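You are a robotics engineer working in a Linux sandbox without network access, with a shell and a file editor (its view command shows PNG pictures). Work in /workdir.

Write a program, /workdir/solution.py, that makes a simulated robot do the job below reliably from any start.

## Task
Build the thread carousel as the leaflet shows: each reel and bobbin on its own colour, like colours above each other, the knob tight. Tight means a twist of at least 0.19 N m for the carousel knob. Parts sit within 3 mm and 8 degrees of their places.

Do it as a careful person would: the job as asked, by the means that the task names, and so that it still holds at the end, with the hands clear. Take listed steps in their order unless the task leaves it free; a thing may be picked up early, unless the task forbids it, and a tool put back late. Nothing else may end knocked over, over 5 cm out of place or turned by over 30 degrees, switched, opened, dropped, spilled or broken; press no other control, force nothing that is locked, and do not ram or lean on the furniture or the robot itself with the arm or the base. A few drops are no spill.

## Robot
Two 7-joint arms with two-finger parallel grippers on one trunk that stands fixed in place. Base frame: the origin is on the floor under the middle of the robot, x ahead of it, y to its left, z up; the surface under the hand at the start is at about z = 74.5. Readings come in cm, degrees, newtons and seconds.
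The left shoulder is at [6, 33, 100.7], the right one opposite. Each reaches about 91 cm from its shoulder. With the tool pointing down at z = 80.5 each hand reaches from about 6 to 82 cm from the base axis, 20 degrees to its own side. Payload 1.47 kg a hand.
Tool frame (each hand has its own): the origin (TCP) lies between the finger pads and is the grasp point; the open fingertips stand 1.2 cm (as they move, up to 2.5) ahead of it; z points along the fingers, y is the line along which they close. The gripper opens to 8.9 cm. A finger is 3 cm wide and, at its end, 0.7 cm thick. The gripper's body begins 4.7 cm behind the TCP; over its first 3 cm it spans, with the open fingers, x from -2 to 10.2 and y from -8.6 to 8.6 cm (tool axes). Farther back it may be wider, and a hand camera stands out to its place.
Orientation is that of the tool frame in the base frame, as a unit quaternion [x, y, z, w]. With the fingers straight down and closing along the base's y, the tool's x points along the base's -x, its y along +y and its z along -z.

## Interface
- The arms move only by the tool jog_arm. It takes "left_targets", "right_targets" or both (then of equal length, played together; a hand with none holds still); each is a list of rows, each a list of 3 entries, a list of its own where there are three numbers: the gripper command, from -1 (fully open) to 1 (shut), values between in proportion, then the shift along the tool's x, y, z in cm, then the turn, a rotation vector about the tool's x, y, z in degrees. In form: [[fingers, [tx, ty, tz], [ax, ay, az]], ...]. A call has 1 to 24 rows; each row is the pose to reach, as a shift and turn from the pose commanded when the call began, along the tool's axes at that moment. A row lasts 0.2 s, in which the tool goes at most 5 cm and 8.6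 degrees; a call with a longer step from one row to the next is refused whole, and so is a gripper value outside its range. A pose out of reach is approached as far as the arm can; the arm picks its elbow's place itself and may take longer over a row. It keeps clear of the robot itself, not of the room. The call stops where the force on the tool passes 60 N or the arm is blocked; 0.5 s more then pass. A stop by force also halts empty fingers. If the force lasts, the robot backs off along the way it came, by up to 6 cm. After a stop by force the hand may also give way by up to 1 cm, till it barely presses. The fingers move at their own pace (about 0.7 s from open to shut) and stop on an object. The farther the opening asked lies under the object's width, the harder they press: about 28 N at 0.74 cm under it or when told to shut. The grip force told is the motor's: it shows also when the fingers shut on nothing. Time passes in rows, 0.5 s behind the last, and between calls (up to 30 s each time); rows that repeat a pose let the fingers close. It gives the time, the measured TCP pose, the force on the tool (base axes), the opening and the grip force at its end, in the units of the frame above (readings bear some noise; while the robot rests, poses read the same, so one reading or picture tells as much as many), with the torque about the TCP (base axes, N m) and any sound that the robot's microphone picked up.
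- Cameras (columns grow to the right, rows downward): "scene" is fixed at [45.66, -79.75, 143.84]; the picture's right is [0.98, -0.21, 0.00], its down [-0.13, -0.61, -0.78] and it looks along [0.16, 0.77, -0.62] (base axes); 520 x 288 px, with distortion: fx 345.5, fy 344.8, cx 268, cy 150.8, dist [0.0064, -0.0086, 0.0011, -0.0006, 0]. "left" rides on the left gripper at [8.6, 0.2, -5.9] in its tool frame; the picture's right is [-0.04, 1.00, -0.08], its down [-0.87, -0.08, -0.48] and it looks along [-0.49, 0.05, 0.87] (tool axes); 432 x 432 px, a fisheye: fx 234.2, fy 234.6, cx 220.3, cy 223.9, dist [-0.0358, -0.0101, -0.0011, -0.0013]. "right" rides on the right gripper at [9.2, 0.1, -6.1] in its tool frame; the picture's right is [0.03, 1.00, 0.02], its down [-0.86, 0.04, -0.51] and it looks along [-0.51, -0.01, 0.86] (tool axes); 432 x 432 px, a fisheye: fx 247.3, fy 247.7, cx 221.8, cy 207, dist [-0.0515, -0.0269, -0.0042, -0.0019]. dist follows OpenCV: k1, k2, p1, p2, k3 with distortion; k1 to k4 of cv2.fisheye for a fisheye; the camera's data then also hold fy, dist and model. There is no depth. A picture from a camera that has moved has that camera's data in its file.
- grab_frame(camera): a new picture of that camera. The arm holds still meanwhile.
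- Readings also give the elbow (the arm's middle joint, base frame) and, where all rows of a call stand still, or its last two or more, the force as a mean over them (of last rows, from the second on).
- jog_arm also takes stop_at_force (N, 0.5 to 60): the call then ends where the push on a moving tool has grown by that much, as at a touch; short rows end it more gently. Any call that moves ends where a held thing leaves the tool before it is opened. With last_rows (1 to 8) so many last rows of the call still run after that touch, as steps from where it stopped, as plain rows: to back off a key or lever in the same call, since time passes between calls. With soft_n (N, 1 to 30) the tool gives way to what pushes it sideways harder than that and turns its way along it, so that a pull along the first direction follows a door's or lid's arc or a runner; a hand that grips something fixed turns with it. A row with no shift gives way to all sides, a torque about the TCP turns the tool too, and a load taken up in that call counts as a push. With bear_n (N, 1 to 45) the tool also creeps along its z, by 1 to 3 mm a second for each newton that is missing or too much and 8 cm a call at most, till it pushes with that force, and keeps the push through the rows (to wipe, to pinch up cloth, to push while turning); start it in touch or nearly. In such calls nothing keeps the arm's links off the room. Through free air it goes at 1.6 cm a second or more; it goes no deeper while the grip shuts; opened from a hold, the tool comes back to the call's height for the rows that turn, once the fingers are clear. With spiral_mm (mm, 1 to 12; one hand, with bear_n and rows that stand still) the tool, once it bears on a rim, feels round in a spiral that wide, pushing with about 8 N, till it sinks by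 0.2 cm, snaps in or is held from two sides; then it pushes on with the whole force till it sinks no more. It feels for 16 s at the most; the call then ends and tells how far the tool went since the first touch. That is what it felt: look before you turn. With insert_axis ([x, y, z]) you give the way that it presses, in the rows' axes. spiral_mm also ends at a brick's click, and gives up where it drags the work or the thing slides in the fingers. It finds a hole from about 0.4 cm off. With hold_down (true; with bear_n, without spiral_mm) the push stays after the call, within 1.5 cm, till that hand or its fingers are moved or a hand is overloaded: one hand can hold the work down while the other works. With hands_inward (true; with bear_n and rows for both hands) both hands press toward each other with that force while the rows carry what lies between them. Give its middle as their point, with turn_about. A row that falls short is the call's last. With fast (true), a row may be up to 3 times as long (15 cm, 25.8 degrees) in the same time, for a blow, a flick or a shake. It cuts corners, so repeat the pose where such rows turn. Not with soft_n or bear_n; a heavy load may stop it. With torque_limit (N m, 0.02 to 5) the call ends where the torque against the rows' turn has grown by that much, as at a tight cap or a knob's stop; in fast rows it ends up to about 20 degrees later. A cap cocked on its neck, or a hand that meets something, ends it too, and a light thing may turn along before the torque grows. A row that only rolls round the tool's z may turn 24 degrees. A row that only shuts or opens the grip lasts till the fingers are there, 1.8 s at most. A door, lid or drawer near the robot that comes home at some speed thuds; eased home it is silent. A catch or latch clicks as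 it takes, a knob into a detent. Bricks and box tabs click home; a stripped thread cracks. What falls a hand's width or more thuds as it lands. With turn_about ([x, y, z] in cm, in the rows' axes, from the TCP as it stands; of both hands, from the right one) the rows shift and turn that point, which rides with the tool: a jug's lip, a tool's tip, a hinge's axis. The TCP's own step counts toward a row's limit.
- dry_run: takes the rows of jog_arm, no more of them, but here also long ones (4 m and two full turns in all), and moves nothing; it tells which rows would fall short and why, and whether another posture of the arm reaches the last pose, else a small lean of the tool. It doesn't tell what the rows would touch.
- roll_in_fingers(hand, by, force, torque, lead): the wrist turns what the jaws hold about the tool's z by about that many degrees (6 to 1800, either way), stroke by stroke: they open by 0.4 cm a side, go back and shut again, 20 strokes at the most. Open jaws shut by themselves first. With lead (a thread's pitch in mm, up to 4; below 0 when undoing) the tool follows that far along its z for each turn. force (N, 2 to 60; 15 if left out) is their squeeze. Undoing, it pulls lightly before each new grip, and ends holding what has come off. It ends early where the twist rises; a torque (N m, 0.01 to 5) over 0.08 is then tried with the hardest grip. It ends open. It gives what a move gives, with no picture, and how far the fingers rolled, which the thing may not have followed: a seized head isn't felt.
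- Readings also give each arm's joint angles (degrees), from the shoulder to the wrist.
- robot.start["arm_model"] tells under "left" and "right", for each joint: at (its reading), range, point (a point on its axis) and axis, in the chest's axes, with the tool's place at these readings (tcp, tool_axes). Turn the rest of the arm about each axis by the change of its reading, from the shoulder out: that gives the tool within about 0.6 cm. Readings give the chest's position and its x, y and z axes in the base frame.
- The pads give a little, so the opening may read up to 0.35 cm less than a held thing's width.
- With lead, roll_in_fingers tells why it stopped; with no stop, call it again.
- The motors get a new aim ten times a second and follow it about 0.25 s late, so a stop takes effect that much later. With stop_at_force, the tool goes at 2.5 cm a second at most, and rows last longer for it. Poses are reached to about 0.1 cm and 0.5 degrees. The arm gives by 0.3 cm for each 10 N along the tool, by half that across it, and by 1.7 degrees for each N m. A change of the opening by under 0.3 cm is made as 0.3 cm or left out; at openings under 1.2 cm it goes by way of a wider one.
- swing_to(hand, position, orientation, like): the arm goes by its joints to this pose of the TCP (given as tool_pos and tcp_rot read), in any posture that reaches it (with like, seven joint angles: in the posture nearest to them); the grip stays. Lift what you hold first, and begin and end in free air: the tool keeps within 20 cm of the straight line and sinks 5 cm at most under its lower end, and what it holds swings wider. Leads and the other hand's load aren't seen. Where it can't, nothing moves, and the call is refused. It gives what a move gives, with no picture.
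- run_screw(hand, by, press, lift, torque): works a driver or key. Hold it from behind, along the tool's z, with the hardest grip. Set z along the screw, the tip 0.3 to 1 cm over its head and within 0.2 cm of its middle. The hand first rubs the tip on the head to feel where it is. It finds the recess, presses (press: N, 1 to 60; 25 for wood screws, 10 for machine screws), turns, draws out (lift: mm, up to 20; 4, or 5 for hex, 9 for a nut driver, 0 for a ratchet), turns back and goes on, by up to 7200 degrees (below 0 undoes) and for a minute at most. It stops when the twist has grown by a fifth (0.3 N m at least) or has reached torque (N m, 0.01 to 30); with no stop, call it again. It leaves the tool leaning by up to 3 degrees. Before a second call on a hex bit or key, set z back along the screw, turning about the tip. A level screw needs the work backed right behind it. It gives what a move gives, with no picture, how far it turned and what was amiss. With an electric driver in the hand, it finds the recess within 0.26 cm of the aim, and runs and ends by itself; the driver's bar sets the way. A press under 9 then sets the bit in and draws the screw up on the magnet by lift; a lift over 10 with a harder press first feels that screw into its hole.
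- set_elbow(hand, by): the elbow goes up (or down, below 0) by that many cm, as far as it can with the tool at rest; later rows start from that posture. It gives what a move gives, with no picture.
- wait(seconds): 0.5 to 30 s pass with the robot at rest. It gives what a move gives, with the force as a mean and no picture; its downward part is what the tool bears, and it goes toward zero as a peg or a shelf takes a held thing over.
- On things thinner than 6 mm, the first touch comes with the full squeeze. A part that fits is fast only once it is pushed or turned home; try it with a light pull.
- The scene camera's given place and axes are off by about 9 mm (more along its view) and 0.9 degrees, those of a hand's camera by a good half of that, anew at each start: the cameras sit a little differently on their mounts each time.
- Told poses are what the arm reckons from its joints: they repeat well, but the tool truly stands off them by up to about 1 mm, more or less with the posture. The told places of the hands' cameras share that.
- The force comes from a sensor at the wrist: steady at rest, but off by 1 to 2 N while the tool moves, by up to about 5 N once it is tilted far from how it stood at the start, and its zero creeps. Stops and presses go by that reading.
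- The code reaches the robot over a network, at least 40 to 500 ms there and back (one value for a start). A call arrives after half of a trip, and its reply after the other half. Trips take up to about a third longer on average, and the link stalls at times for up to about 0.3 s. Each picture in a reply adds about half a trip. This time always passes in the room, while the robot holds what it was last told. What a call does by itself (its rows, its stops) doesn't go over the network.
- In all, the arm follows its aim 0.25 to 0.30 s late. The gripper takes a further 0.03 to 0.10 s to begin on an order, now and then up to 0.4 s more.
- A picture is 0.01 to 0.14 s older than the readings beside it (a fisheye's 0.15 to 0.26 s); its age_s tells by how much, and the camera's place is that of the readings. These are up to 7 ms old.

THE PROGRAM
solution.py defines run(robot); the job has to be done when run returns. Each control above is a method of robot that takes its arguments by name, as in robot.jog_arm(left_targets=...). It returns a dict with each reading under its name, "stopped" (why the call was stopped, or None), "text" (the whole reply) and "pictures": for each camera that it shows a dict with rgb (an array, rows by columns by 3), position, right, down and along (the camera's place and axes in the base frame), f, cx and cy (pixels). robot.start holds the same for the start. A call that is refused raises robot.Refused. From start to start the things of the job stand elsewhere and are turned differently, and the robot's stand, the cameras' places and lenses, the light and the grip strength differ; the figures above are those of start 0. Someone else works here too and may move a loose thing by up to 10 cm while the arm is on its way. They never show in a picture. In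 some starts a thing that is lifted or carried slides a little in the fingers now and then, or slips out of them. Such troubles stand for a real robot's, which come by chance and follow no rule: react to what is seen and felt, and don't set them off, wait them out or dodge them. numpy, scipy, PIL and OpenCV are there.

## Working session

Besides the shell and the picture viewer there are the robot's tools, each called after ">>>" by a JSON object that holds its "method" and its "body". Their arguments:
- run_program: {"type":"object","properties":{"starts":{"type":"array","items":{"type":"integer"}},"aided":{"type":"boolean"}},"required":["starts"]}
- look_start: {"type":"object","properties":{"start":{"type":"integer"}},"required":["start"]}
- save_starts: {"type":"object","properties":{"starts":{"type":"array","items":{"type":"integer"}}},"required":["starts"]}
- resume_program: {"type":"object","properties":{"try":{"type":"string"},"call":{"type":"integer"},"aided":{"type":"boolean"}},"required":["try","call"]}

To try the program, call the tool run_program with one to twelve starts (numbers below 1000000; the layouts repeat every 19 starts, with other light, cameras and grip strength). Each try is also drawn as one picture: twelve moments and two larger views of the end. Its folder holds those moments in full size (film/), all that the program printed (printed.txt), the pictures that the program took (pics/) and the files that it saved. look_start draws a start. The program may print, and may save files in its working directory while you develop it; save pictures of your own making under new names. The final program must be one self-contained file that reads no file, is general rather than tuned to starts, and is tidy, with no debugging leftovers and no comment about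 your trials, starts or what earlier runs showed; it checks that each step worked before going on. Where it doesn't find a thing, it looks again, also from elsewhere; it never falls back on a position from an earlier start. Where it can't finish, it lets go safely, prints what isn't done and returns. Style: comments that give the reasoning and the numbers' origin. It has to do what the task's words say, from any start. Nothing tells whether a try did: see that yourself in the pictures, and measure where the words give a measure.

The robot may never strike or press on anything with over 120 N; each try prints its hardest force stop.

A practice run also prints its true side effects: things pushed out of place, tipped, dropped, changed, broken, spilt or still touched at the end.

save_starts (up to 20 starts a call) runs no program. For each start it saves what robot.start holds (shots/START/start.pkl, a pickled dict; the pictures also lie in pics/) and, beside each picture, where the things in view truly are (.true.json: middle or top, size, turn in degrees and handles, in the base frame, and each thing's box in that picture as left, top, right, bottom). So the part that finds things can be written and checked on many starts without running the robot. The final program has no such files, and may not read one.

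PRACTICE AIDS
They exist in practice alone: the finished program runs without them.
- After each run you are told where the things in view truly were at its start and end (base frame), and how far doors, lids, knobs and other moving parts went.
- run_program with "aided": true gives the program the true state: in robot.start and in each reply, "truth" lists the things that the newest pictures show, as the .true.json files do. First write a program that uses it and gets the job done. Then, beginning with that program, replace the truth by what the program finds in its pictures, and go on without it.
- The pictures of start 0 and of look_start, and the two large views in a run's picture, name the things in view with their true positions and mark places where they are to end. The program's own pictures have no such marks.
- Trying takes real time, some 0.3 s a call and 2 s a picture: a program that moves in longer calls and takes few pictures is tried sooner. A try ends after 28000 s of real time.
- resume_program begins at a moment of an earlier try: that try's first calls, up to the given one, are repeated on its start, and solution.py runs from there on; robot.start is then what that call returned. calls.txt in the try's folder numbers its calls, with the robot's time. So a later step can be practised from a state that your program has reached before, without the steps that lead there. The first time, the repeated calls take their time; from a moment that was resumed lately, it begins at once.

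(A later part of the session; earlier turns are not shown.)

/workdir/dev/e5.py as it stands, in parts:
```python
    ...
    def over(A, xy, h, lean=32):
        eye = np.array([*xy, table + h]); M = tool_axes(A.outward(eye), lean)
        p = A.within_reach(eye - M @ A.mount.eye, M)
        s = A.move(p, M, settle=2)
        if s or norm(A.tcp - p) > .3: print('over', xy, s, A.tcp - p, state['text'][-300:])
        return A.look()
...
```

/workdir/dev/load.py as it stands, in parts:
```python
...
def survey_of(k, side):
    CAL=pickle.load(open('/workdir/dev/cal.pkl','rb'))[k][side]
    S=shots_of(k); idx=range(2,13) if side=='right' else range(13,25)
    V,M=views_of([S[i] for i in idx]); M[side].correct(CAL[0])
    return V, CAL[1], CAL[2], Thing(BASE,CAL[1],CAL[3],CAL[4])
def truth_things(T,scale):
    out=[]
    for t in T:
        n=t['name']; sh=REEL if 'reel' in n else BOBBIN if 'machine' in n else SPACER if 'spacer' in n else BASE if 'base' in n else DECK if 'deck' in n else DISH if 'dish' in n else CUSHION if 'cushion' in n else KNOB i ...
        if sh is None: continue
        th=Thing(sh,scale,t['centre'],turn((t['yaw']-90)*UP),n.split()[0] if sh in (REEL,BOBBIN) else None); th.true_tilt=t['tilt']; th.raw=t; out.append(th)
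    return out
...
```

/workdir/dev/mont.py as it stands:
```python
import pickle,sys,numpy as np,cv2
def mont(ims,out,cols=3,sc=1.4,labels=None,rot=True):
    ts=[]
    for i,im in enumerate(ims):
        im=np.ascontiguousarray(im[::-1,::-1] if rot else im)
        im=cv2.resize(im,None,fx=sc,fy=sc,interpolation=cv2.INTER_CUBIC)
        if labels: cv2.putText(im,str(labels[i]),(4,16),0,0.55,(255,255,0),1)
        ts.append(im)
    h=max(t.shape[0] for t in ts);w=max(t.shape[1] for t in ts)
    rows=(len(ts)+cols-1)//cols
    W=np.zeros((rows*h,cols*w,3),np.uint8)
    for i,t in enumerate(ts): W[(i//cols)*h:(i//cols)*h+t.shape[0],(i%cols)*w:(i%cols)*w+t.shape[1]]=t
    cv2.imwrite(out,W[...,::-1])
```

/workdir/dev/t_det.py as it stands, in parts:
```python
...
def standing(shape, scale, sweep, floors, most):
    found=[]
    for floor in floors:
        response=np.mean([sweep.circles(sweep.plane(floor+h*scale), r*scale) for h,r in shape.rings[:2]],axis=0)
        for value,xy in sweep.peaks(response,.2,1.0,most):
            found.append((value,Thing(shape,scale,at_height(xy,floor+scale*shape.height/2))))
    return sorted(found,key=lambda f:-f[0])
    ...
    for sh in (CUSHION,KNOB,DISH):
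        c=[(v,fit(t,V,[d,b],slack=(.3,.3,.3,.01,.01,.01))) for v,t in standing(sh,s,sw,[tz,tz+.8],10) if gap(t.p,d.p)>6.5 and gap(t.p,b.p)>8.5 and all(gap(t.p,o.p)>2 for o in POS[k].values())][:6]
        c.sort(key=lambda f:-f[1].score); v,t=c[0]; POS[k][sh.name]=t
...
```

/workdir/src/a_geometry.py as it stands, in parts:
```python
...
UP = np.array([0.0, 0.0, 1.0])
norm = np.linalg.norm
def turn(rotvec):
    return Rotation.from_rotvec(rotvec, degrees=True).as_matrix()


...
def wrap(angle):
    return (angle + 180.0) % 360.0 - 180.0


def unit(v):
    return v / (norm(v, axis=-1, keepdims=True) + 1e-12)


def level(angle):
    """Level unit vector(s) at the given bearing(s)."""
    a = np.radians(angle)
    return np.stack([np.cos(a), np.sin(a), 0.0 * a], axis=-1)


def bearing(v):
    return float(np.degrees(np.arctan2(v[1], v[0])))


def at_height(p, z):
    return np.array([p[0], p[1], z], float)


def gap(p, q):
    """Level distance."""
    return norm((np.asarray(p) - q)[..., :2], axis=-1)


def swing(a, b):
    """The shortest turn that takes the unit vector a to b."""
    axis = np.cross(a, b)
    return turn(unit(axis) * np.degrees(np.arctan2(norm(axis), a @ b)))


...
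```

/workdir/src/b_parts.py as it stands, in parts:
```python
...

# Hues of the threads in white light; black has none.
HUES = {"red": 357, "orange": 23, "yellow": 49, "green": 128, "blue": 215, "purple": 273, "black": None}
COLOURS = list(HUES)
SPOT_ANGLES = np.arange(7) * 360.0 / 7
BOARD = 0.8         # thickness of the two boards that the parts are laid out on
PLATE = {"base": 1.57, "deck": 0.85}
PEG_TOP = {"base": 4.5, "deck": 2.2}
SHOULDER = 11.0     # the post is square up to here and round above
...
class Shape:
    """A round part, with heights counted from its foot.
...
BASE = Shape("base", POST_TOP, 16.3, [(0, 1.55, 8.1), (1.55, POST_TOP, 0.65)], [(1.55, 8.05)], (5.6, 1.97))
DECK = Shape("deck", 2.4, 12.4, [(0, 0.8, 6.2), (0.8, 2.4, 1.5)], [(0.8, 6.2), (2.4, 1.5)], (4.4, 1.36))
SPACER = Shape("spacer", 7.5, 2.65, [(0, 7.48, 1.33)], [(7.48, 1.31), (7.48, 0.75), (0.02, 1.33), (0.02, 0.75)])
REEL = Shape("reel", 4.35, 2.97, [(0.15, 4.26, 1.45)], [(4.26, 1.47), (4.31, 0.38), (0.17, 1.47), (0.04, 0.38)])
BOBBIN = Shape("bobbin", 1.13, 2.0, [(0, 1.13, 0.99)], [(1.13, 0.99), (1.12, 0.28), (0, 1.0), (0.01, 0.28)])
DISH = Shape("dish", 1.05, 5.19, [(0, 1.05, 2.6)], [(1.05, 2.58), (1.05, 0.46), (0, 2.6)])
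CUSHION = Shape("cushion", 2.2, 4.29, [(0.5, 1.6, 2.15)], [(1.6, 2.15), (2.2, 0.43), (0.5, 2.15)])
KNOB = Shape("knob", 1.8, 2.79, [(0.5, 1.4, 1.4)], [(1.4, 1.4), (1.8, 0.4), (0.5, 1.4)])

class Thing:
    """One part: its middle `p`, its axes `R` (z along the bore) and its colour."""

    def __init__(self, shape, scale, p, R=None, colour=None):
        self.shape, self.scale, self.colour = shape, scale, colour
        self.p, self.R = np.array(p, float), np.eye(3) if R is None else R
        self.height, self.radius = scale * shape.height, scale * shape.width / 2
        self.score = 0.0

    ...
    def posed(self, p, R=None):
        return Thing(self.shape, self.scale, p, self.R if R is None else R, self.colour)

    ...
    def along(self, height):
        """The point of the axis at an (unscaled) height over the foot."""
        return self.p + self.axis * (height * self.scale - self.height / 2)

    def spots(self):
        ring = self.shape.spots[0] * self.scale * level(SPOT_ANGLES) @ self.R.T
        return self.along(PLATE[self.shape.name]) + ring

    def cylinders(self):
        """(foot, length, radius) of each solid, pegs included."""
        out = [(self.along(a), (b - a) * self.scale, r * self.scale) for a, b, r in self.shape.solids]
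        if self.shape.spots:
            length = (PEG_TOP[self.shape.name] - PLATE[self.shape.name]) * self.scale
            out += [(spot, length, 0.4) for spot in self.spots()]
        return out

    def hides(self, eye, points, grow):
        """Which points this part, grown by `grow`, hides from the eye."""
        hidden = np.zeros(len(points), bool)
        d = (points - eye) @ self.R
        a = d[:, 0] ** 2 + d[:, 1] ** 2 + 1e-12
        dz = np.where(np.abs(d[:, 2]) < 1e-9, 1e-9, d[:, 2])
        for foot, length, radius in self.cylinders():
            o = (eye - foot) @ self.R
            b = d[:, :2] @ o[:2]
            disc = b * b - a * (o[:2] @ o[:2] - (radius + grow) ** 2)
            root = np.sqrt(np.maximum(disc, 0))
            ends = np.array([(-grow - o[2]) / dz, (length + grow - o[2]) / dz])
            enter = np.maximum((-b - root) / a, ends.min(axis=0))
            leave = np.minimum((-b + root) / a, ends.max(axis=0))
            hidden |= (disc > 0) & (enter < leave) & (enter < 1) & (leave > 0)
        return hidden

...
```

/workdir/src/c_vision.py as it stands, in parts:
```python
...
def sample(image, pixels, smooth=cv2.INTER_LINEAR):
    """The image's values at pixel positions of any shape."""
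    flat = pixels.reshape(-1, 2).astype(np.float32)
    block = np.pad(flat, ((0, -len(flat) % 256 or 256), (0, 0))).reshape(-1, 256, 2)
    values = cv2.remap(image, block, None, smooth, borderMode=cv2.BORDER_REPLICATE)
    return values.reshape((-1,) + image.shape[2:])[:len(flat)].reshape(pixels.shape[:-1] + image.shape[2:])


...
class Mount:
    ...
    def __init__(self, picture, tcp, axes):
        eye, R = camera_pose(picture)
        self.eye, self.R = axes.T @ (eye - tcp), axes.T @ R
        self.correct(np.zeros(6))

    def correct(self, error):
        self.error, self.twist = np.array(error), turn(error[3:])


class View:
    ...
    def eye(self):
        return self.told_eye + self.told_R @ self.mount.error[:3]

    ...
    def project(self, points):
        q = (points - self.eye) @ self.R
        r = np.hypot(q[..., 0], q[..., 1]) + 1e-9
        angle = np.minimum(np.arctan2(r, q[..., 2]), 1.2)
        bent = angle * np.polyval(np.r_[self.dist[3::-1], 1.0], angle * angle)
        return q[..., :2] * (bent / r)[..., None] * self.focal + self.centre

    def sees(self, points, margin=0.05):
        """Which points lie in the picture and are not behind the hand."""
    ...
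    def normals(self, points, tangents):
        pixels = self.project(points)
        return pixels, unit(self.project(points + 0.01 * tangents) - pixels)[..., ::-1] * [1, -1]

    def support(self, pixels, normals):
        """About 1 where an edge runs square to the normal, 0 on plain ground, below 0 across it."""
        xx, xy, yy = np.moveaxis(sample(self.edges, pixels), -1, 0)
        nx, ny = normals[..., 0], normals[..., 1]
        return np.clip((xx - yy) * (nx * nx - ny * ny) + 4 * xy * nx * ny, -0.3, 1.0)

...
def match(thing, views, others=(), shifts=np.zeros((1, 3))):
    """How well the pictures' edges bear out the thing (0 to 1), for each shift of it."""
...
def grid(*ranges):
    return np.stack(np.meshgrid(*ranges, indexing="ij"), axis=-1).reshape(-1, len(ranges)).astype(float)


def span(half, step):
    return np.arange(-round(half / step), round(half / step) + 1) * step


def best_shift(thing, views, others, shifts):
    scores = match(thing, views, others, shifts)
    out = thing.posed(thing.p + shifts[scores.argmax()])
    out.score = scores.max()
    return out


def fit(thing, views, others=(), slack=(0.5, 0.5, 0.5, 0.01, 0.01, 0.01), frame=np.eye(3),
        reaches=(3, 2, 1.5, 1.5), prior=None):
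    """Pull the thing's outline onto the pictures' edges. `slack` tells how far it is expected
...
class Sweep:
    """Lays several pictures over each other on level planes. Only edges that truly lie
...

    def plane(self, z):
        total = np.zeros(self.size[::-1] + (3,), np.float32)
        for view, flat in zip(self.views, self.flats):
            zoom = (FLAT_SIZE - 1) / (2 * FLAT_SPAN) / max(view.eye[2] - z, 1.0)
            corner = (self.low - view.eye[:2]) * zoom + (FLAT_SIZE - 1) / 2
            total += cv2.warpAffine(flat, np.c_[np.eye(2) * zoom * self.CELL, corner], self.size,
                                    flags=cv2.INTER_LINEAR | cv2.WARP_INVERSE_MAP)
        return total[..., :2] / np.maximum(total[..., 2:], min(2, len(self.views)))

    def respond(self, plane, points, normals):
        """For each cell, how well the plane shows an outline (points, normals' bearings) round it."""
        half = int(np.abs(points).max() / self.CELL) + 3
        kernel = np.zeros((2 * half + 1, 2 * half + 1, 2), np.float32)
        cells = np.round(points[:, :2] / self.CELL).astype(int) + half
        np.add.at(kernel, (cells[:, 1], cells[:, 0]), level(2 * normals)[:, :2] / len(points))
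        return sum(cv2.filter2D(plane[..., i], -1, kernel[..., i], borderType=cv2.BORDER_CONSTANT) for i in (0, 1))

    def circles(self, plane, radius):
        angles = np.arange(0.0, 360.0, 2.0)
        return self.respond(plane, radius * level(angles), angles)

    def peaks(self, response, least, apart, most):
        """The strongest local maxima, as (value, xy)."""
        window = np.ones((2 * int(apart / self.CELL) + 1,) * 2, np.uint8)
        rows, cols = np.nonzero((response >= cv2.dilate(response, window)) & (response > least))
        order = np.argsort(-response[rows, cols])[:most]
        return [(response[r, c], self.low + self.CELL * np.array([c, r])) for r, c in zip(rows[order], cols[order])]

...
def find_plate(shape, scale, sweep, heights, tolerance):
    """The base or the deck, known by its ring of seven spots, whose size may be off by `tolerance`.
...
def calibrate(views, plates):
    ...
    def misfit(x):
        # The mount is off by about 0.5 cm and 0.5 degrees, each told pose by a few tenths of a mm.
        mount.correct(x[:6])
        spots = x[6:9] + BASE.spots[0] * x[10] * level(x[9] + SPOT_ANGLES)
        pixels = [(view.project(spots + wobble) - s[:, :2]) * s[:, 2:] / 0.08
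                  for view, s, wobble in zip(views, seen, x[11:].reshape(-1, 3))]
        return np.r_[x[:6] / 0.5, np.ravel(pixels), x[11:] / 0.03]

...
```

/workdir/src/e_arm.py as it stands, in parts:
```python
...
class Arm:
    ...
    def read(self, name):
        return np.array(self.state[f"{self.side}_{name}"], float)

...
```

```bash
cd /workdir && sed -i 's/\[tz,tz+.8\],10)/[tz,tz+.8],60)/; s/peaks(response,.2,/peaks(response,.12,/; s/(90,-8)/(90,-2)/' dev/t_det.py && python3 dev/t_det.py; cat > dev/t_shape2.py <<'EOF'
exec(open('/workdir/dev/load.py').read())
POS=pickle.load(open('dev/pos.pkl','rb')); acc={}
Hh=np.arange(-.5,2.9,.04); Rr=np.arange(.15,3,.03)
for k in range(0,19):
    V,s,tz,b=survey_of(k,'right'); V=V[-6:]
    for sh in (DISH,CUSHION,KNOB,DECK):
        f=Thing(sh,s,*POS[k][sh.name]); z=f.along(0)[2]-tz; f=f.posed(f.p+UP*((0.8 if z>.35 else 0)-z),np.eye(3))
        for v in V:
            if gap(v.eye,f.p)>24 or not v.sees(f.p[None],1.5)[0]: continue
            toward=bearing(v.eye-f.p)
            for n,off in ((sh.name,0),)+((('deckrim',4.5),) if sh is DECK else ()):
              for nm,ang in (('near',toward+np.arange(-70,71,14.)),('far',toward+180+np.arange(-70,71,14.))):
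                P=f.along(0)+s*(Hh[:,None,None,None]*UP+(off+Rr[None,:,None,None])*level(ang))
                px,nr=v.normals(P,np.broadcast_to(level(ang+90),P.shape))
                a=acc.setdefault((n,nm),[0,0]); a[0]=a[0]+v.support(px,nr).mean(2); a[1]+=1
ims=[]
for (n,nm),(a,c) in sorted(acc.items()):
    a=a/c; im=cv2.applyColorMap(np.clip(a*290,0,255).astype(np.uint8),cv2.COLORMAP_TURBO)[::-1,:,::-1]
    ims.append(im); pk=(a>=cv2.dilate(a.astype(np.float32),np.ones((7,7)))-1e-6)&(a>.25)
    print(n,nm,c,[(round(Hh[i],2),round(Rr[j],2),round(float(a[i,j]),2)) for i,j in zip(*np.nonzero(pk))])
mont(ims,'view/m2.png',cols=10,sc=1.9,rot=False)
a=cv2.imread('view/m.png');b=cv2.imread('view/m2.png'); cv2.imwrite('view/m.png',np.vstack([a,cv2.resize(b,(a.shape[1],b.shape[0]))]))
EOF
python3 dev/t_shape2.py | sed 's/np.float64//g'
```

```text
8 deck [ 69.39 -18.85  76.44] 0.67 0.3 0.84 | cushion [ 52.2 -12.2] -0.19 0.61 0.56 (0.34) | knob [ 53.1 -22.7] -0.00 0.63 0.68 (0.31) | dish [61.9 -4.4] 0.79 0.46 0.56 (0.20)
9 deck [ 66.95 -37.38  76.11] 0.64 0.2 0.92 | cushion [ 41.4 -34.1] -0.28 0.60 0.69 (0.37) | knob [ 34.3 -36.7] 0.17 0.36 0.65 (0.23) | dish [ 55.4 -28.7] 0.67 0.39 0.53 (0.24)
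10 deck [ 65.3 -37.8  76.7] 0.59 0.3 0.86 | cushion [ 41.  -29.8] -0.29 0.61 0.64 (0.36) | knob [ 52.8 -33.5] 0.85 0.40 0.44 (0.27) | dish [ 52.9 -15.4] 0.63 0.34 0.56 (0.18)
11 deck [ 75.12 -18.8   77.33] 0.60 0.2 0.85 | cushion [ 61.6 -25.7] 0.68 0.67 0.76 (0.32) | knob [ 47.9 -26.4] -0.06 0.63 0.78 (0.24) | dish [76.2 -9.1] 0.39 0.31 0.49 (0.19)
12 deck [ 73.54 -33.98  76.84] 0.55 0.2 0.83 | cushion [ 45.  -37.3] -0.17 0.58 0.56 (0.32) | knob [ 67.1 -43.2] 0.80 0.36 0.41 (0.34) | dish [ 57.9 -26.6] 0.71 0.38 0.54 (0.16)
13 deck [ 68.34 -38.35  76.11] 0.65 0.3 0.92 | cushion [ 36.8 -39.9] -0.10 0.69 0.70 (0.36) | knob [ 45.9 -35.3] 0.09 0.67 0.72 (0.21) | dish [ 60.9 -26.2] 0.72 0.35 0.48 (0.25)
14 deck [ 66.68 -42.19  76.31] 0.67 0.2 0.89 | cushion [ 34.8 -31. ] -0.19 0.41 0.63 (0.34) | knob [ 56.3 -32.8] 0.91 0.50 0.51 (0.23) | dish [ 43.8 -42.8] -0.09 0.52 0.68 (0.19)
15 deck [ 75.94 -25.17  77.18] 0.70 0.5 0.89 | cushion [ 46.1 -18.6] -0.05 0.73 0.65 (0.37) | knob [ 51.6 -25. ] 0.20 0.66 0.71 (0.21) | dish [ 67.9 -15.2] 0.79 0.40 0.48 (0.00)
16 deck [ 64.77 -24.32  75.69] 0.55 0.7 0.86 | cushion [ 53.7 -30.9] 0.71 0.66 0.56 (0.31) | knob [ 41.7 -27.4] -0.02 0.66 0.74 (0.25) | dish [ 62.7 -34.2] 0.69 0.38 0.49 (0.18)
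17 deck [ 68.38 -36.06  77.34] 0.71 0.3 0.91 | cushion [ 42.  -30.8] -0.07 0.72 0.69 (0.32) | knob [ 50.8 -26. ] 0.15 0.63 0.67 (0.21) | dish [ 61.1 -21.8] 0.69 0.40 0.55 (0.13)
18 deck [ 70.89 -30.76  75.68] 0.41 0.2 0.86 | cushion [ 44.8 -42. ] -0.38 0.46 0.59 (0.34) | knob [ 57.6 -42.2] 0.69 0.34 0.48 (0.25) | dish [ 56.8 -27.2] 0.57 0.34 0.50 (0.24)
cushion far 22 [((1.38), (2.16), 0.81), ((1.98), (0.39), 0.95)]
cushion near 22 [((0.34), (2.97), 0.26), ((0.38), (2.16), 0.61), ((1.7), (2.16), 0.59), ((1.86), (0.36), 0.95)]
deck far 60 [((1.06), (2.97), 0.33), ((2.34), (1.5), 0.55), ((2.46), (0.54), 0.88)]
deck near 60 [((0.26), (2.97), 0.27), ((0.54), (1.5), 0.51), ((2.18), (1.47), 0.8), ((2.38), (0.54), 0.91)]
deckrim far 60 [((0.66), (1.59), 0.9)]
deckrim near 60 [((0.42), (1.59), 0.95), ((0.78), (1.17), 0.28)]
dish far 51 [((0.74), (0.45), 0.53), ((0.98), (2.55), 0.61)]
dish near 51 [((0.02), (2.61), 0.5), ((0.26), (0.42), 0.52), ((1.34), (2.55), 0.49)]
knob far 46 [((1.42), (1.41), 0.79), ((1.54), (0.36), 0.71), ((1.82), (0.69), 0.32), ((2.58), (0.6), 0.34)]
knob near 46 [((0.3), (1.32), 0.66), ((0.66), (0.96), 0.39), ((1.42), (1.44), 0.49), ((1.5), (0.33), 0.81)]
```

View /workdir/view/m.png

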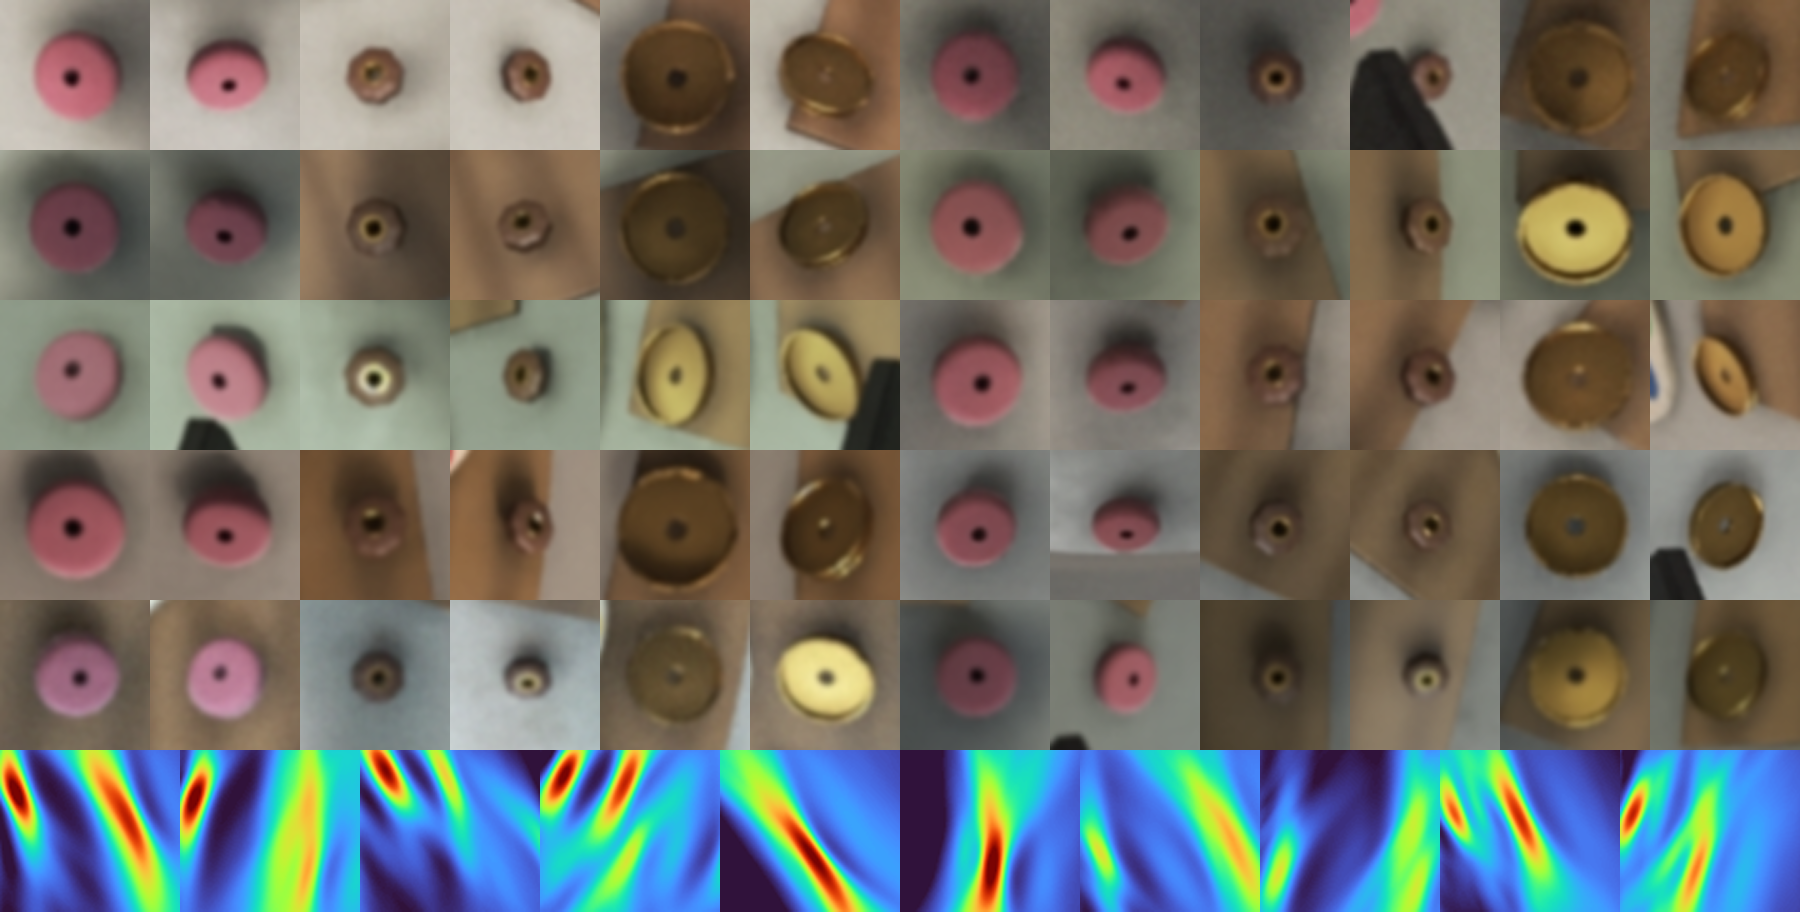

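```bash
cd /workdir && ls dev src
```

```text
dev:
cal.pkl
cal0.pkl
e1.py
e2.py
e3.py
e4.py
e5.py
lib0.py
lib1.py
load.py
mont.py
obs.pkl
pos.pkl
rec.py
t_base.py
t_cal.py
t_cal2.py
t_cal3.py
t_det.py
t_mos.py
t_shape.py
t_shape2.py
v0.py

src:
a_geometry.py
b_parts.py
c_vision.py
e_arm.py
```

```bash
cd /workdir && python3 - <<'EOF'
s=open('src/b_parts.py').read()
a=s.index('DECK = Shape'); b=s.index('SPACER = Shape')
s=s[:a]+'DECK = Shape("deck", 2.4, 12.4, [(0, 0.62, 6.1), (0.62, 2.32, 1.48)], [(0.62, 6.1), (2.32, 1.49)], (4.4, 1.36))\n'+s[b:]
a=s.index('DISH = Shape'); b=s.index('class Thing:')
s=s[:a]+'''DISH = Shape("dish", 1.05, 5.19, [(0, 0.3, 2.58)], [(1.1, 2.55), (0.45, 0.44), (0.02, 2.6)])
CUSHION = Shape("cushion", 2.2, 4.29, [(0.45, 1.5, 2.13)], [(1.5, 2.14), (1.95, 0.38), (0.45, 2.15)])
KNOB = Shape("knob", 1.8, 2.79, [(0.4, 1.42, 1.36)], [(1.42, 1.41), (1.55, 0.35), (0.4, 1.36)])


'''+s[b:]
s=s.replace('"deck": 0.85}','"deck": 0.67}').replace('"deck": 2.2}','"deck": 2.1}')
s=s.replace('''        for foot, length, radius in self.cylinders():
            ring = radius''','''        for foot, length, radius in self.cylinders() if self.shape.spots else [(self.along(0), self.height, self.radius)]:
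            ring = radius''')
open('src/b_parts.py','w').write(s)
EOF
cat > dev/t_col.py <<'EOF'
exec(open('/workdir/dev/load.py').read())
import colorsys
def tint(points,normals,views,things,white):
    out=[]
    for v in views:
        keep=v.sees(points)&((unit(v.eye-points)*normals).sum(1)>.25)
        for o in things: keep&=~o.hides(v.eye,points,.12)
        if keep.sum()>=5: out.append(np.median(sample(v.rgb,v.project(points[keep])),axis=0)/white)
    return np.array(out)
D={}
for k in range(19):
    V,s,tz,b=survey_of(k,'left')
    white=np.median([np.median(v.rgb[60:300:4,60:-60:4].reshape(-1,3),axis=0) for v in V[:6]],axis=0)
    T=truth_things(V[-1].truth,s); A=level(np.arange(0,360,20.))
    for t in T:
        if t.shape not in (REEL,BOBBIN) or t.true_tilt>2: continue
        oth=[o for o in T if o is not t]; f=fit(t,V[6:],oth,slack=(.2,.2,.2,.01,.01,.01),reaches=(1.5,))
        if t.shape is REEL: P=np.vstack([f.along(h)+1.35*s*A for h in (1.2,2.1,3)]); N=np.vstack([A]*3)
        else: P=f.along(1.13)+.66*s*A; N=0*P+UP
        c=tint(P,N,V[6:],oth,white)
        if not len(c): print('none',k,t); continue
        c=c[np.argsort(c.min(1))[:max(1,(len(c)+1)//2)]].mean(0)
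        h,sa,va=colorsys.rgb_to_hsv(*c); D.setdefault((t.shape.name,t.colour),[]).append(((h*360+30)%360-30,sa,va))
    for sp in b.spots():
        P=sp+1.3*s*A; c=tint(P+.2*UP,0*P+UP,V[:6],[b],white); c=c[np.argsort(c.min(1))[:3]].mean(0); h,sa,va=colorsys.rgb_to_hsv(*c)
        n='black' if sa<.35 else min((n for n in HUES if HUES[n]),key=lambda n:abs(wrap(HUES[n]-h*360))); D.setdefault(('spot',n),[]).append(((h*360+30)%360-30,sa,va))
for key in sorted(D): a=np.array(D[key]); print(key,len(a),a.min(0),np.median(a,0),a.max(0))
EOF
python3 dev/t_col.py
```

```text
('bobbin', 'black') 19 [-25.59   0.01   0.31] [267.63   0.04   0.37] [328.21   0.09   0.59]
('bobbin', 'blue') 19 [217.63   0.47   0.69] [221.21   0.53   0.96] [224.77   0.61   1.29]
('bobbin', 'green') 18 [120.22   0.29   0.73] [126.47   0.37   0.85] [134.75   0.44   1.03]
('bobbin', 'orange') 19 [15.78  0.5   1.03] [22.08  0.61  1.22] [29.77  0.69  1.54]
('bobbin', 'purple') 19 [263.63   0.33   0.72] [267.65   0.42   0.88] [271.62   0.49   1.04]
('bobbin', 'red') 19 [-8.29  0.51  0.8 ] [-0.64  0.6   1.  ] [7.66 0.64 1.33]
('bobbin', 'yellow') 19 [42.88  0.48  1.07] [48.95  0.54  1.29] [54.62  0.66  1.64]
('reel', 'black') 17 [-22.96   0.04   0.16] [10.7   0.09  0.21] [328.72   0.26   0.34]
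('reel', 'blue') 17 [212.26   0.32   0.28] [220.45   0.47   0.39] [227.96   0.53   0.75]
('reel', 'green') 19 [93.55  0.27  0.27] [114.93   0.33   0.38] [128.28   0.45   0.61]
('reel', 'orange') 19 [12.46  0.56  0.39] [18.22  0.62  0.57] [25.74  0.7   1.04]
('reel', 'purple') 19 [268.19   0.27   0.24] [282.64   0.34   0.34] [305.53   0.43   0.63]
('reel', 'red') 17 [-8.01  0.51  0.32] [-2.48  0.55  0.5 ] [8.84 0.67 0.68]
('reel', 'yellow') 19 [35.66  0.49  0.53] [40.15  0.57  0.64] [48.6   0.67  1.  ]
('spot', 'black') 19 [-23.67   0.02   0.17] [257.46   0.06   0.26] [319.41   0.09   0.31]
('spot', 'blue') 19 [216.58   0.58   0.64] [219.55   0.66   0.93] [223.26   0.7    1.14]
('spot', 'green') 19 [121.89   0.4    0.59] [128.56   0.47   0.75] [141.48   0.51   0.88]
('spot', 'orange') 19 [16.19  0.6   0.88] [22.94  0.7   1.16] [27.43  0.82  1.38]
('spot', 'purple') 19 [263.79   0.44   0.64] [266.2    0.5    0.77] [274.54   0.53   0.93]
('spot', 'red') 19 [-7.38  0.58  0.71] [-1.79  0.68  0.9 ] [8.41 0.78 1.01]
('spot', 'yellow') 19 [42.92  0.53  0.99] [48.68  0.62  1.21] [51.23  0.69  1.42]
```

```bash
cd /workdir && python3 - <<'EOF'
s=open('src/b_parts.py').read()
a=s.index('# Hues of'); b=s.index('SPOT_ANGLES')
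s=s[:a]+'''# Hue and saturation of the seven colours, with the grey table as white.
COLOURS = {"red": (358, 0.59), "orange": (21, 0.63), "yellow": (46, 0.57), "green": (124, 0.39),
           "blue": (220, 0.54), "purple": (272, 0.42), "black": (0, 0.03)}
'''+s[b:]
open('src/b_parts.py','w').write(s)
s=open('src/c_vision.py').read()
s=s.replace('''        self.correct(np.zeros(6))

''','''        self.white = np.full(3, 128.0)      # how the grey table looks to this camera
        self.correct(np.zeros(6))

''')
s=s.replace('''    mount.correct(x[:6])
    base =''','''    mount.correct(x[:6])
    mount.white = np.median([view.rgb[60:300:4, 60:-60:4] for view in views], axis=(0, 1, 2))
    base =''')
s=s.replace("np.r_[x[:6] / 0.5,","np.r_[x[:6] / 0.7,")
open('src/c_vision.py','w').write(s)
s=open('dev/load.py').read()
s=s.replace("M[side].correct(CAL[0])","M[side].correct(CAL[0]); M[side].white=np.median([v.rgb[60:300:4,60:-60:4] for v in V[:5]],axis=(0,1,2))")
open('dev/load.py','w').write(s)
EOF
cat > src/d_finding.py <<'EOF'

# ---------------------------------------------------------------------------
# Finding the parts
# ---------------------------------------------------------------------------

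def chroma(rgb):
    """Hue and saturation as a point of the colour wheel."""
    hsv = cv2.cvtColor(np.asarray(rgb, np.float32).reshape(-1, 1, 3), cv2.COLOR_RGB2HSV).reshape(np.shape(rgb))
    return hsv[..., 1:2] * level(hsv[..., 0])[..., :2]


def tint(points, normals, views, others):
    """The colour of a patch of surface, from the half of the views with the least glare."""
    seen = []
    for view in views:
        keep = view.sees(points) & ((unit(view.eye - points) * normals).sum(axis=1) > 0.25)
        for other in others:
            keep &= ~other.hides(view.eye, points + 0.2 * normals, 0.12)
        if keep.sum() >= 5:
            seen.append(np.median(sample(view.rgb, view.project(points[keep])), axis=0) / view.mount.white)
    return chroma(np.mean(sorted(seen, key=min)[:(len(seen) + 1) // 2], axis=0)) if seen else None


def thread_tint(thing, views, others):
    """A reel shows its colour on its side, a bobbin all over."""
    around = level(np.arange(0.0, 360.0, 20.0)) @ thing.R.T
    if thing.shape is REEL:
        patches = [(thing.along(h) + 0.92 * thing.radius * around, around) for h in (1.2, 2.2, 3.2)]
    else:
        patches = [(thing.p + side * thing.height / 2 * thing.axis + 0.66 * thing.radius * around,
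                    side * thing.axis + 0 * around) for side in (-1, 1)]
        patches.append((thing.p + 0.9 * thing.radius * around, around))
    return tint(*(np.vstack(part) for part in zip(*patches)), views, others)


def unlike(colour, seen):
    """Distance on the colour wheel; neighbouring colours lie 0.25 apart."""
    hue, saturation = COLOURS[colour]
    return 0.3 if seen is None else norm(seen - saturation * level(hue)[:2])


def spot_colours(plate, views):
    """The colours of a plate's seven spots, in the order of its spots()."""
    around = 0.66 * plate.shape.spots[1] * plate.scale * level(np.arange(0.0, 360.0, 20.0)) @ plate.R.T
    seen = [tint(spot + around, plate.axis + 0 * around, views, [plate]) for spot in plate.spots()]
    cost = [[unlike(colour, s) ** 2 for colour in COLOURS] for s in seen]
    return [list(COLOURS)[k] for k in linear_sum_assignment(cost)[1]]


def red_first(plate, views):
    """The same plate, turned so that its spots count from the red one."""
    return plate.posed(plate.p, plate.R @ turn(SPOT_ANGLES[spot_colours(plate, views).index("red")] * UP))


def try_leaning(thing, views, others):
    """A part that seems to stand may lean on a board's edge or on a peg. Gives the better reading."""
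    top = thing.along(thing.shape.height)
    guesses = []
    for angle in (12, 24):
        for way in range(0, 360, 30):
            lean = turn(angle * level(way))
            guesses.append(best_shift(thing.posed(top + lean @ (thing.p - top), lean), views, others,
                                      grid(span(0.15, 0.15), span(0.15, 0.15), span(0.5, 0.25))))
    leaning = fit(max(guesses, key=lambda t: t.score), views, others, slack=(0.4, 0.4, 0.4, 10, 10, 0.01))
    return leaning if leaning.tilt > 6 and leaning.score > thing.score + 0.04 else thing


def proposals(shape, scale, sweep, table, known, lying, count):
    """Where parts of a shape may stand, or lie, on the table or on a board."""
    radius, height = scale * shape.width / 2, scale * shape.height
    cells = sweep.cells()
    free = np.all([gap(cells, other.p) > other.radius + 0.3 for other in known], axis=0)
    guesses = []
    for floor in (table, table + BOARD):
        if lying:
            plane, t = sweep.plane(floor + radius), np.linspace(-0.9, 0.9, 30)
            box = np.vstack([grid(t * height / 2, [-radius, radius], [0]), grid([-height / 2, height / 2], t[::2] * radius, [0])])
            normals = np.r_[np.full(60, 90.0), np.zeros(30)]
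            ways = np.arange(0.0, 180.0, 10.0)
            responses = np.array([sweep.respond(plane, box @ turn(way * UP).T, normals + way) for way in ways])
            for value, xy in sweep.peaks(responses.max(axis=0) * free, 0.15, 0.6, count):
                way = ways[np.argmax([sweep.value(response, xy) for response in responses])]
                guesses.append((value, at_height(xy, floor + radius), swing(UP, level(way))))
        else:
            response = np.mean([sweep.circles(sweep.plane(floor + h), r) for h, r in scale * shape.rings[:2]], axis=0)
            guesses += [(value, at_height(xy, floor + height / 2), None)
                        for value, xy in sweep.peaks(response * free, 0.15, 0.8, count)]
    found = []
    for _, p, R in guesses:
        thing = best_shift(Thing(shape, scale, p, R), sweep.views, known, grid(*[span(0.3, 0.15)] * 3))
        if thing.score > 0.2:
            thing = fit(thing, sweep.views, known, slack=(0.3, 0.3, 0.3) + ((3, 3, 8) if lying else (0.01,) * 3))
            found.append(try_leaning(thing, sweep.views, known) if not lying and 0.25 < thing.score < 0.7 else thing)
    return found


def find_parts(wanted, scale, sweep, table, known):
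    """Look for the wanted (shape, colour) pairs in the sweep. The clearest part is taken first,
    and what it covers or hides no longer counts for or against the others."""
    shapes = list(dict.fromkeys(shape for shape, _ in wanted))
    taken = []

    def missing(shape):
        return sum(s is shape for s, _ in wanted) - sum(t.shape is shape for t in taken)

    pool = []
    # Real parts score 0.5 to 0.9, chance patterns up to 0.35.
    for lying, least in ((False, 0.55), (True, 0.38)):
        for shape in shapes:
            if missing(shape) > 0:
                pool += proposals(shape, scale, sweep, table, known + taken, lying, missing(shape) + 3)
        while pool:
            best = max(pool, key=lambda t: t.score)
            if best.score < least:
                break
            taken.append(best)
            pool = [t for t in pool if gap(t.p, best.p) > 0.8 * (t.radius + best.radius)]
            for thing in pool:
                if gap(thing.p, best.p) < 10:
                    thing.score = match(thing, sweep.views, known + taken)[0]
    found = {}
    for shape in shapes:
        names = [name for name in wanted if name[0] is shape]
        things = [t for t in taken if t.shape is shape]
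        off = np.zeros((len(things), len(names)))
        for i, thing in enumerate(things):
            if names[0][1]:
                seen = thread_tint(thing, sweep.views, [t for t in known + taken if t is not thing])
                off[i] = [unlike(colour, seen) for _, colour in names]
        doubt = np.array([1 - t.score for t in things])[:, None]
        for i, k in zip(*linear_sum_assignment(off ** 2 + 0.1 * doubt)):
            if off[i, k] < 0.35:
                things[i].colour = names[k][1]
                found[names[k]] = things[i]
    return found

EOF
python3 - <<'EOF'
s=open('/workdir/src/c_vision.py').read()
s=s.replace('''    def plane(self, z):''','''    def cells(self):
        x, y = np.meshgrid(*(self.low[i] + self.CELL * np.arange(self.size[i]) for i in (0, 1)))
        return np.dstack([x, y, 0 * x])

    def plane(self, z):''')
open('/workdir/src/c_vision.py','w').write(s)
EOF
cat > dev/t_det2.py <<'EOF'
exec(open('/workdir/dev/load.py').read())
LEFT=[(SPACER,None)]+[(sh,c) for sh in (REEL,BOBBIN) for c in COLOURS]; RIGHT=[(DISH,None),(CUSHION,None),(KNOB,None)]
ALL={}
for k in eval(sys.argv[1]):
    V,s,tz,b=survey_of(k,'left'); t0=time.time(); b=red_first(b,V[:6]); order=spot_colours(b,V[:6]); V=V[-6:]
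    F=find_parts(LEFT,s,Sweep(V,(36,-5),(92,56)),tz,[b]); T=truth_things(V[-1].truth,s); E=[]; note=''
    for t in T:
        n=(t.shape,t.colour)
        if n not in LEFT: continue
        if n not in F: note+=f' MISSING {t} {t.p} {t.true_tilt}'; continue
        f=F[n]; E.append(f.p-t.p)
        if norm(f.p-t.p)>.4 or abs(f.tilt-t.true_tilt)>2 or t.true_tilt>2 or f.score<.6: note+=f' [{t} {f.p-t.p} tilt {f.tilt:.0f}/{t.true_tilt} sc {f.score:.2f}]'
    line=f'{k} {time.time()-t0:.0f}s {np.abs(E).max(0)} {note}'
    V,s,tz,b=survey_of(k,'right'); V=V[-6:]; t0=time.time(); sw=Sweep(V,(28,-58),(90,2))
    d=red_first(find_plate(DECK,s,sw,[tz+.67,tz+1.47],.05),V); G=find_parts(RIGHT,s,sw,tz,[b,d])
    print(line,'| R',spot_colours(d,V)==order,' '.join(f'{n[0].name[0]}:{G[n].score:.2f},{G[n].along(0)[2]-tz:.1f},{G[n].tilt:.0f}' if n in G else 'MISSING' for n in RIGHT),flush=True)
    pickle.dump([(t.shape.name,t.scale,t.p,t.R,t.colour) for t in [b,d,*F.values(),*G.values()]],open(f'dev/found{k}.pkl','wb'))
EOF
export OMP_NUM_THREADS=1 OPENBLAS_NUM_THREADS=1; python3 dev/t_det2.py "range(0,10)" > /tmp/a.txt 2>&1 & python3 dev/t_det2.py "range(10,19)" > /tmp/b.txt 2>&1; wait; cat /tmp/a.txt /tmp/b.txt
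```

```text
0 5s [0.12 0.16 0.17]  [red bobbin [-0.   -0.1  -0.05] tilt 0/0 sc 0.57] [purple bobbin [-0.1  -0.04 -0.04] tilt 0/0 sc 0.59] [spacer [-0.08 -0.14 -0.08] tilt 0/0 sc 0.58] | R True d:0.58,0.6,6 c:0.74,0.1,0 k:0.77,0.2,0
1 5s [0.07 0.16 0.17]  [orange bobbin [ 0.07  0.13 -0.13] tilt 11/0 sc 0.69] [black bobbin [-0.02  0.16 -0.15] tilt 0/0 sc 0.59] | R True d:0.60,0.8,0 c:0.71,0.2,0 k:0.55,1.1,0
2 5s [0.16 0.09 0.16]  [red reel [ 0.11 -0.04  0.16] tilt 95/90 sc 0.51] | R True d:0.48,1.0,0 c:0.60,0.2,0 k:0.62,0.3,0
3 5s [0.11 0.16 0.28]  | R True d:0.52,0.8,0 c:0.70,0.1,0 k:0.62,1.1,7
4 6s [0.19 0.23 0.06]  [blue reel [-0.07  0.21  0.01] tilt 96/90 sc 0.65] | R True d:0.53,0.6,0 c:0.68,-0.1,0 k:0.66,0.8,6
5 5s [0.07 0.07 0.33]  [purple bobbin [-0.05  0.04  0.15] tilt 0/0 sc 0.58] | R True d:0.58,0.6,0 c:0.69,-0.1,7 k:0.79,-0.1,0
6 3s [0.15 0.19 0.1 ]  | R True d:0.71,0.5,15 c:0.64,-0.0,0 k:0.56,0.8,6
7 8s [0.13 0.2  0.06]  [green reel [-0.08 -0.01 -0.03] tilt 0/0 sc 0.59] [green bobbin [-0.05  0.04  0.06] tilt 0/0 sc 0.51] [yellow reel [-0.13 -0.03 -0.04] tilt 0/0 sc 0.51] [red bobbin [-0.03  0.05  0.03] tilt 0/0 sc 0.55] [orange reel [-0.1   0.01  0.  ] tilt 0/0 sc 0.56] [purple reel [-0.09 -0.01  0.02] tilt 0/0 sc 0.58] [purple bobbin [-0.01  0.02  0.04] tilt 0/0 sc 0.56] [black reel [-0.12 -0.03 -0.03] tilt 0/0 sc 0.58] [black bobbin [-0.03  0.2   0.03] tilt 0/0 sc 0.58] | R True d:0.58,-0.2,0 c:0.58,0.6,0 k:0.55,0.8,0
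8 4s [0.13 0.11 0.43]  [black reel [ 0.12 -0.01 -0.43] tilt 94/90 sc 0.56] | R True d:0.61,0.8,0 c:0.54,-0.0,0 k:0.69,0.0,0
9 5s [0.27 0.13 0.35]  [blue reel [-0.27 -0.01 -0.35] tilt 90/90 sc 0.58] | R True d:0.58,0.7,0 c:0.69,-0.1,0 k:0.68,0.2,0
10 3s [0.09 0.09 0.14]  | R True d:0.62,0.6,0 c:0.63,-0.1,0 k:0.52,0.8,8
11 3s [0.05 0.11 0.18]  | R True d:0.47,0.4,0 c:0.78,0.8,0 k:0.79,-0.0,0
12 6s [0.19 0.28 0.34]  [orange reel [-0.1  -0.24 -0.15] tilt 0/0 sc 0.56] [green reel [-0.11 -0.26 -0.25] tilt 0/0 sc 0.60] [yellow reel [-0.12 -0.22 -0.09] tilt 0/0 sc 0.58] [black reel [ 0.03 -0.28 -0.19] tilt 6/0 sc 0.63] [black bobbin [-0.02 -0.14 -0.27] tilt 0/0 sc 0.56] | R True d:0.58,0.7,0 c:0.57,-0.0,0 k:0.47,0.9,10
13 6s [0.16 0.16 0.1 ]  [red bobbin [0.11 0.1  0.03] tilt 0/0 sc 0.51] [black reel [ 0.16 -0.01 -0.07] tilt 14/17 sc 0.67] | R True d:0.52,0.7,0 c:0.70,0.1,0 k:0.79,0.2,0
14 4s [0.12 0.09 0.26]  | R True d:0.74,-0.1,0 c:0.63,0.0,0 k:0.56,0.9,7
15 6s [0.09 0.09 0.11]  MISSING yellow reel [46.  40.5 77.5] 0 [black bobbin [-0.07  0.06  0.  ] tilt 0/0 sc 0.57] | R True d:0.53,0.6,0 c:0.66,0.1,0 k:0.77,0.3,0
16 6s [0.11 0.13 0.18]  [green bobbin [-0.02  0.02 -0.05] tilt 0/0 sc 0.57] [purple bobbin [ 0.02  0.09 -0.13] tilt 8/0 sc 0.62] [red reel [ 0.11 -0.13 -0.18] tilt 92/90 sc 0.49] [red bobbin [-0.05  0.03 -0.06] tilt 0/0 sc 0.60] [black bobbin [-0.04  0.07 -0.05] tilt 0/0 sc 0.59] [spacer [-0.02 -0.05 -0.05] tilt 0/0 sc 0.58] | R True d:0.53,0.8,0 c:0.58,0.8,0 k:0.76,0.1,0
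17 2s [0.05 0.07 0.14]  | R True d:0.60,0.7,0 c:0.68,0.1,0 k:0.73,0.2,0
18 3s [0.15 0.26 0.17]  | R True d:0.56,0.5,0 c:0.60,-0.4,0 k:0.53,0.6,0
```

```bash
cd /workdir && cat > dev/t_peg.py <<'EOF'
exec(open('/workdir/dev/load.py').read())
SH={s.name:s for s in (BASE,DECK,SPACER,REEL,BOBBIN,DISH,CUSHION,KNOB)}
ims=[]
for k in (4,17):
    V,s,tz,b=survey_of(k,'left'); T=[Thing(SH[f[0]],*f[1:]) for f in pickle.load(open(f'dev/found{k}.pkl','rb'))]
    c=np.mean([t.p for t in T if t.shape in (REEL,BOBBIN)],0)
    X,Y=np.meshgrid(np.arange(c[0]+15,c[0]-15,-.06),np.arange(c[1]+15,c[1]-15,-.06),indexing='ij')
    for dz in (0.8,1.3,1.8):
        P=np.dstack([X,Y,0*X+tz+dz]); st=[]
        for v in V[-6:]:
            a=sample(v.rgb,v.project(P)); a[~v.sees(P,.5)]=np.nan; st.append(a)
        ims.append(np.clip(np.nan_to_num(np.nanmean(st,0))*1.6,0,255).astype(np.uint8))
mont(ims,'view/m.png',cols=3,sc=1,rot=False)
EOF
python3 dev/t_peg.py 2>&1 | grep -v -i warn
```

```text
(no output)
```

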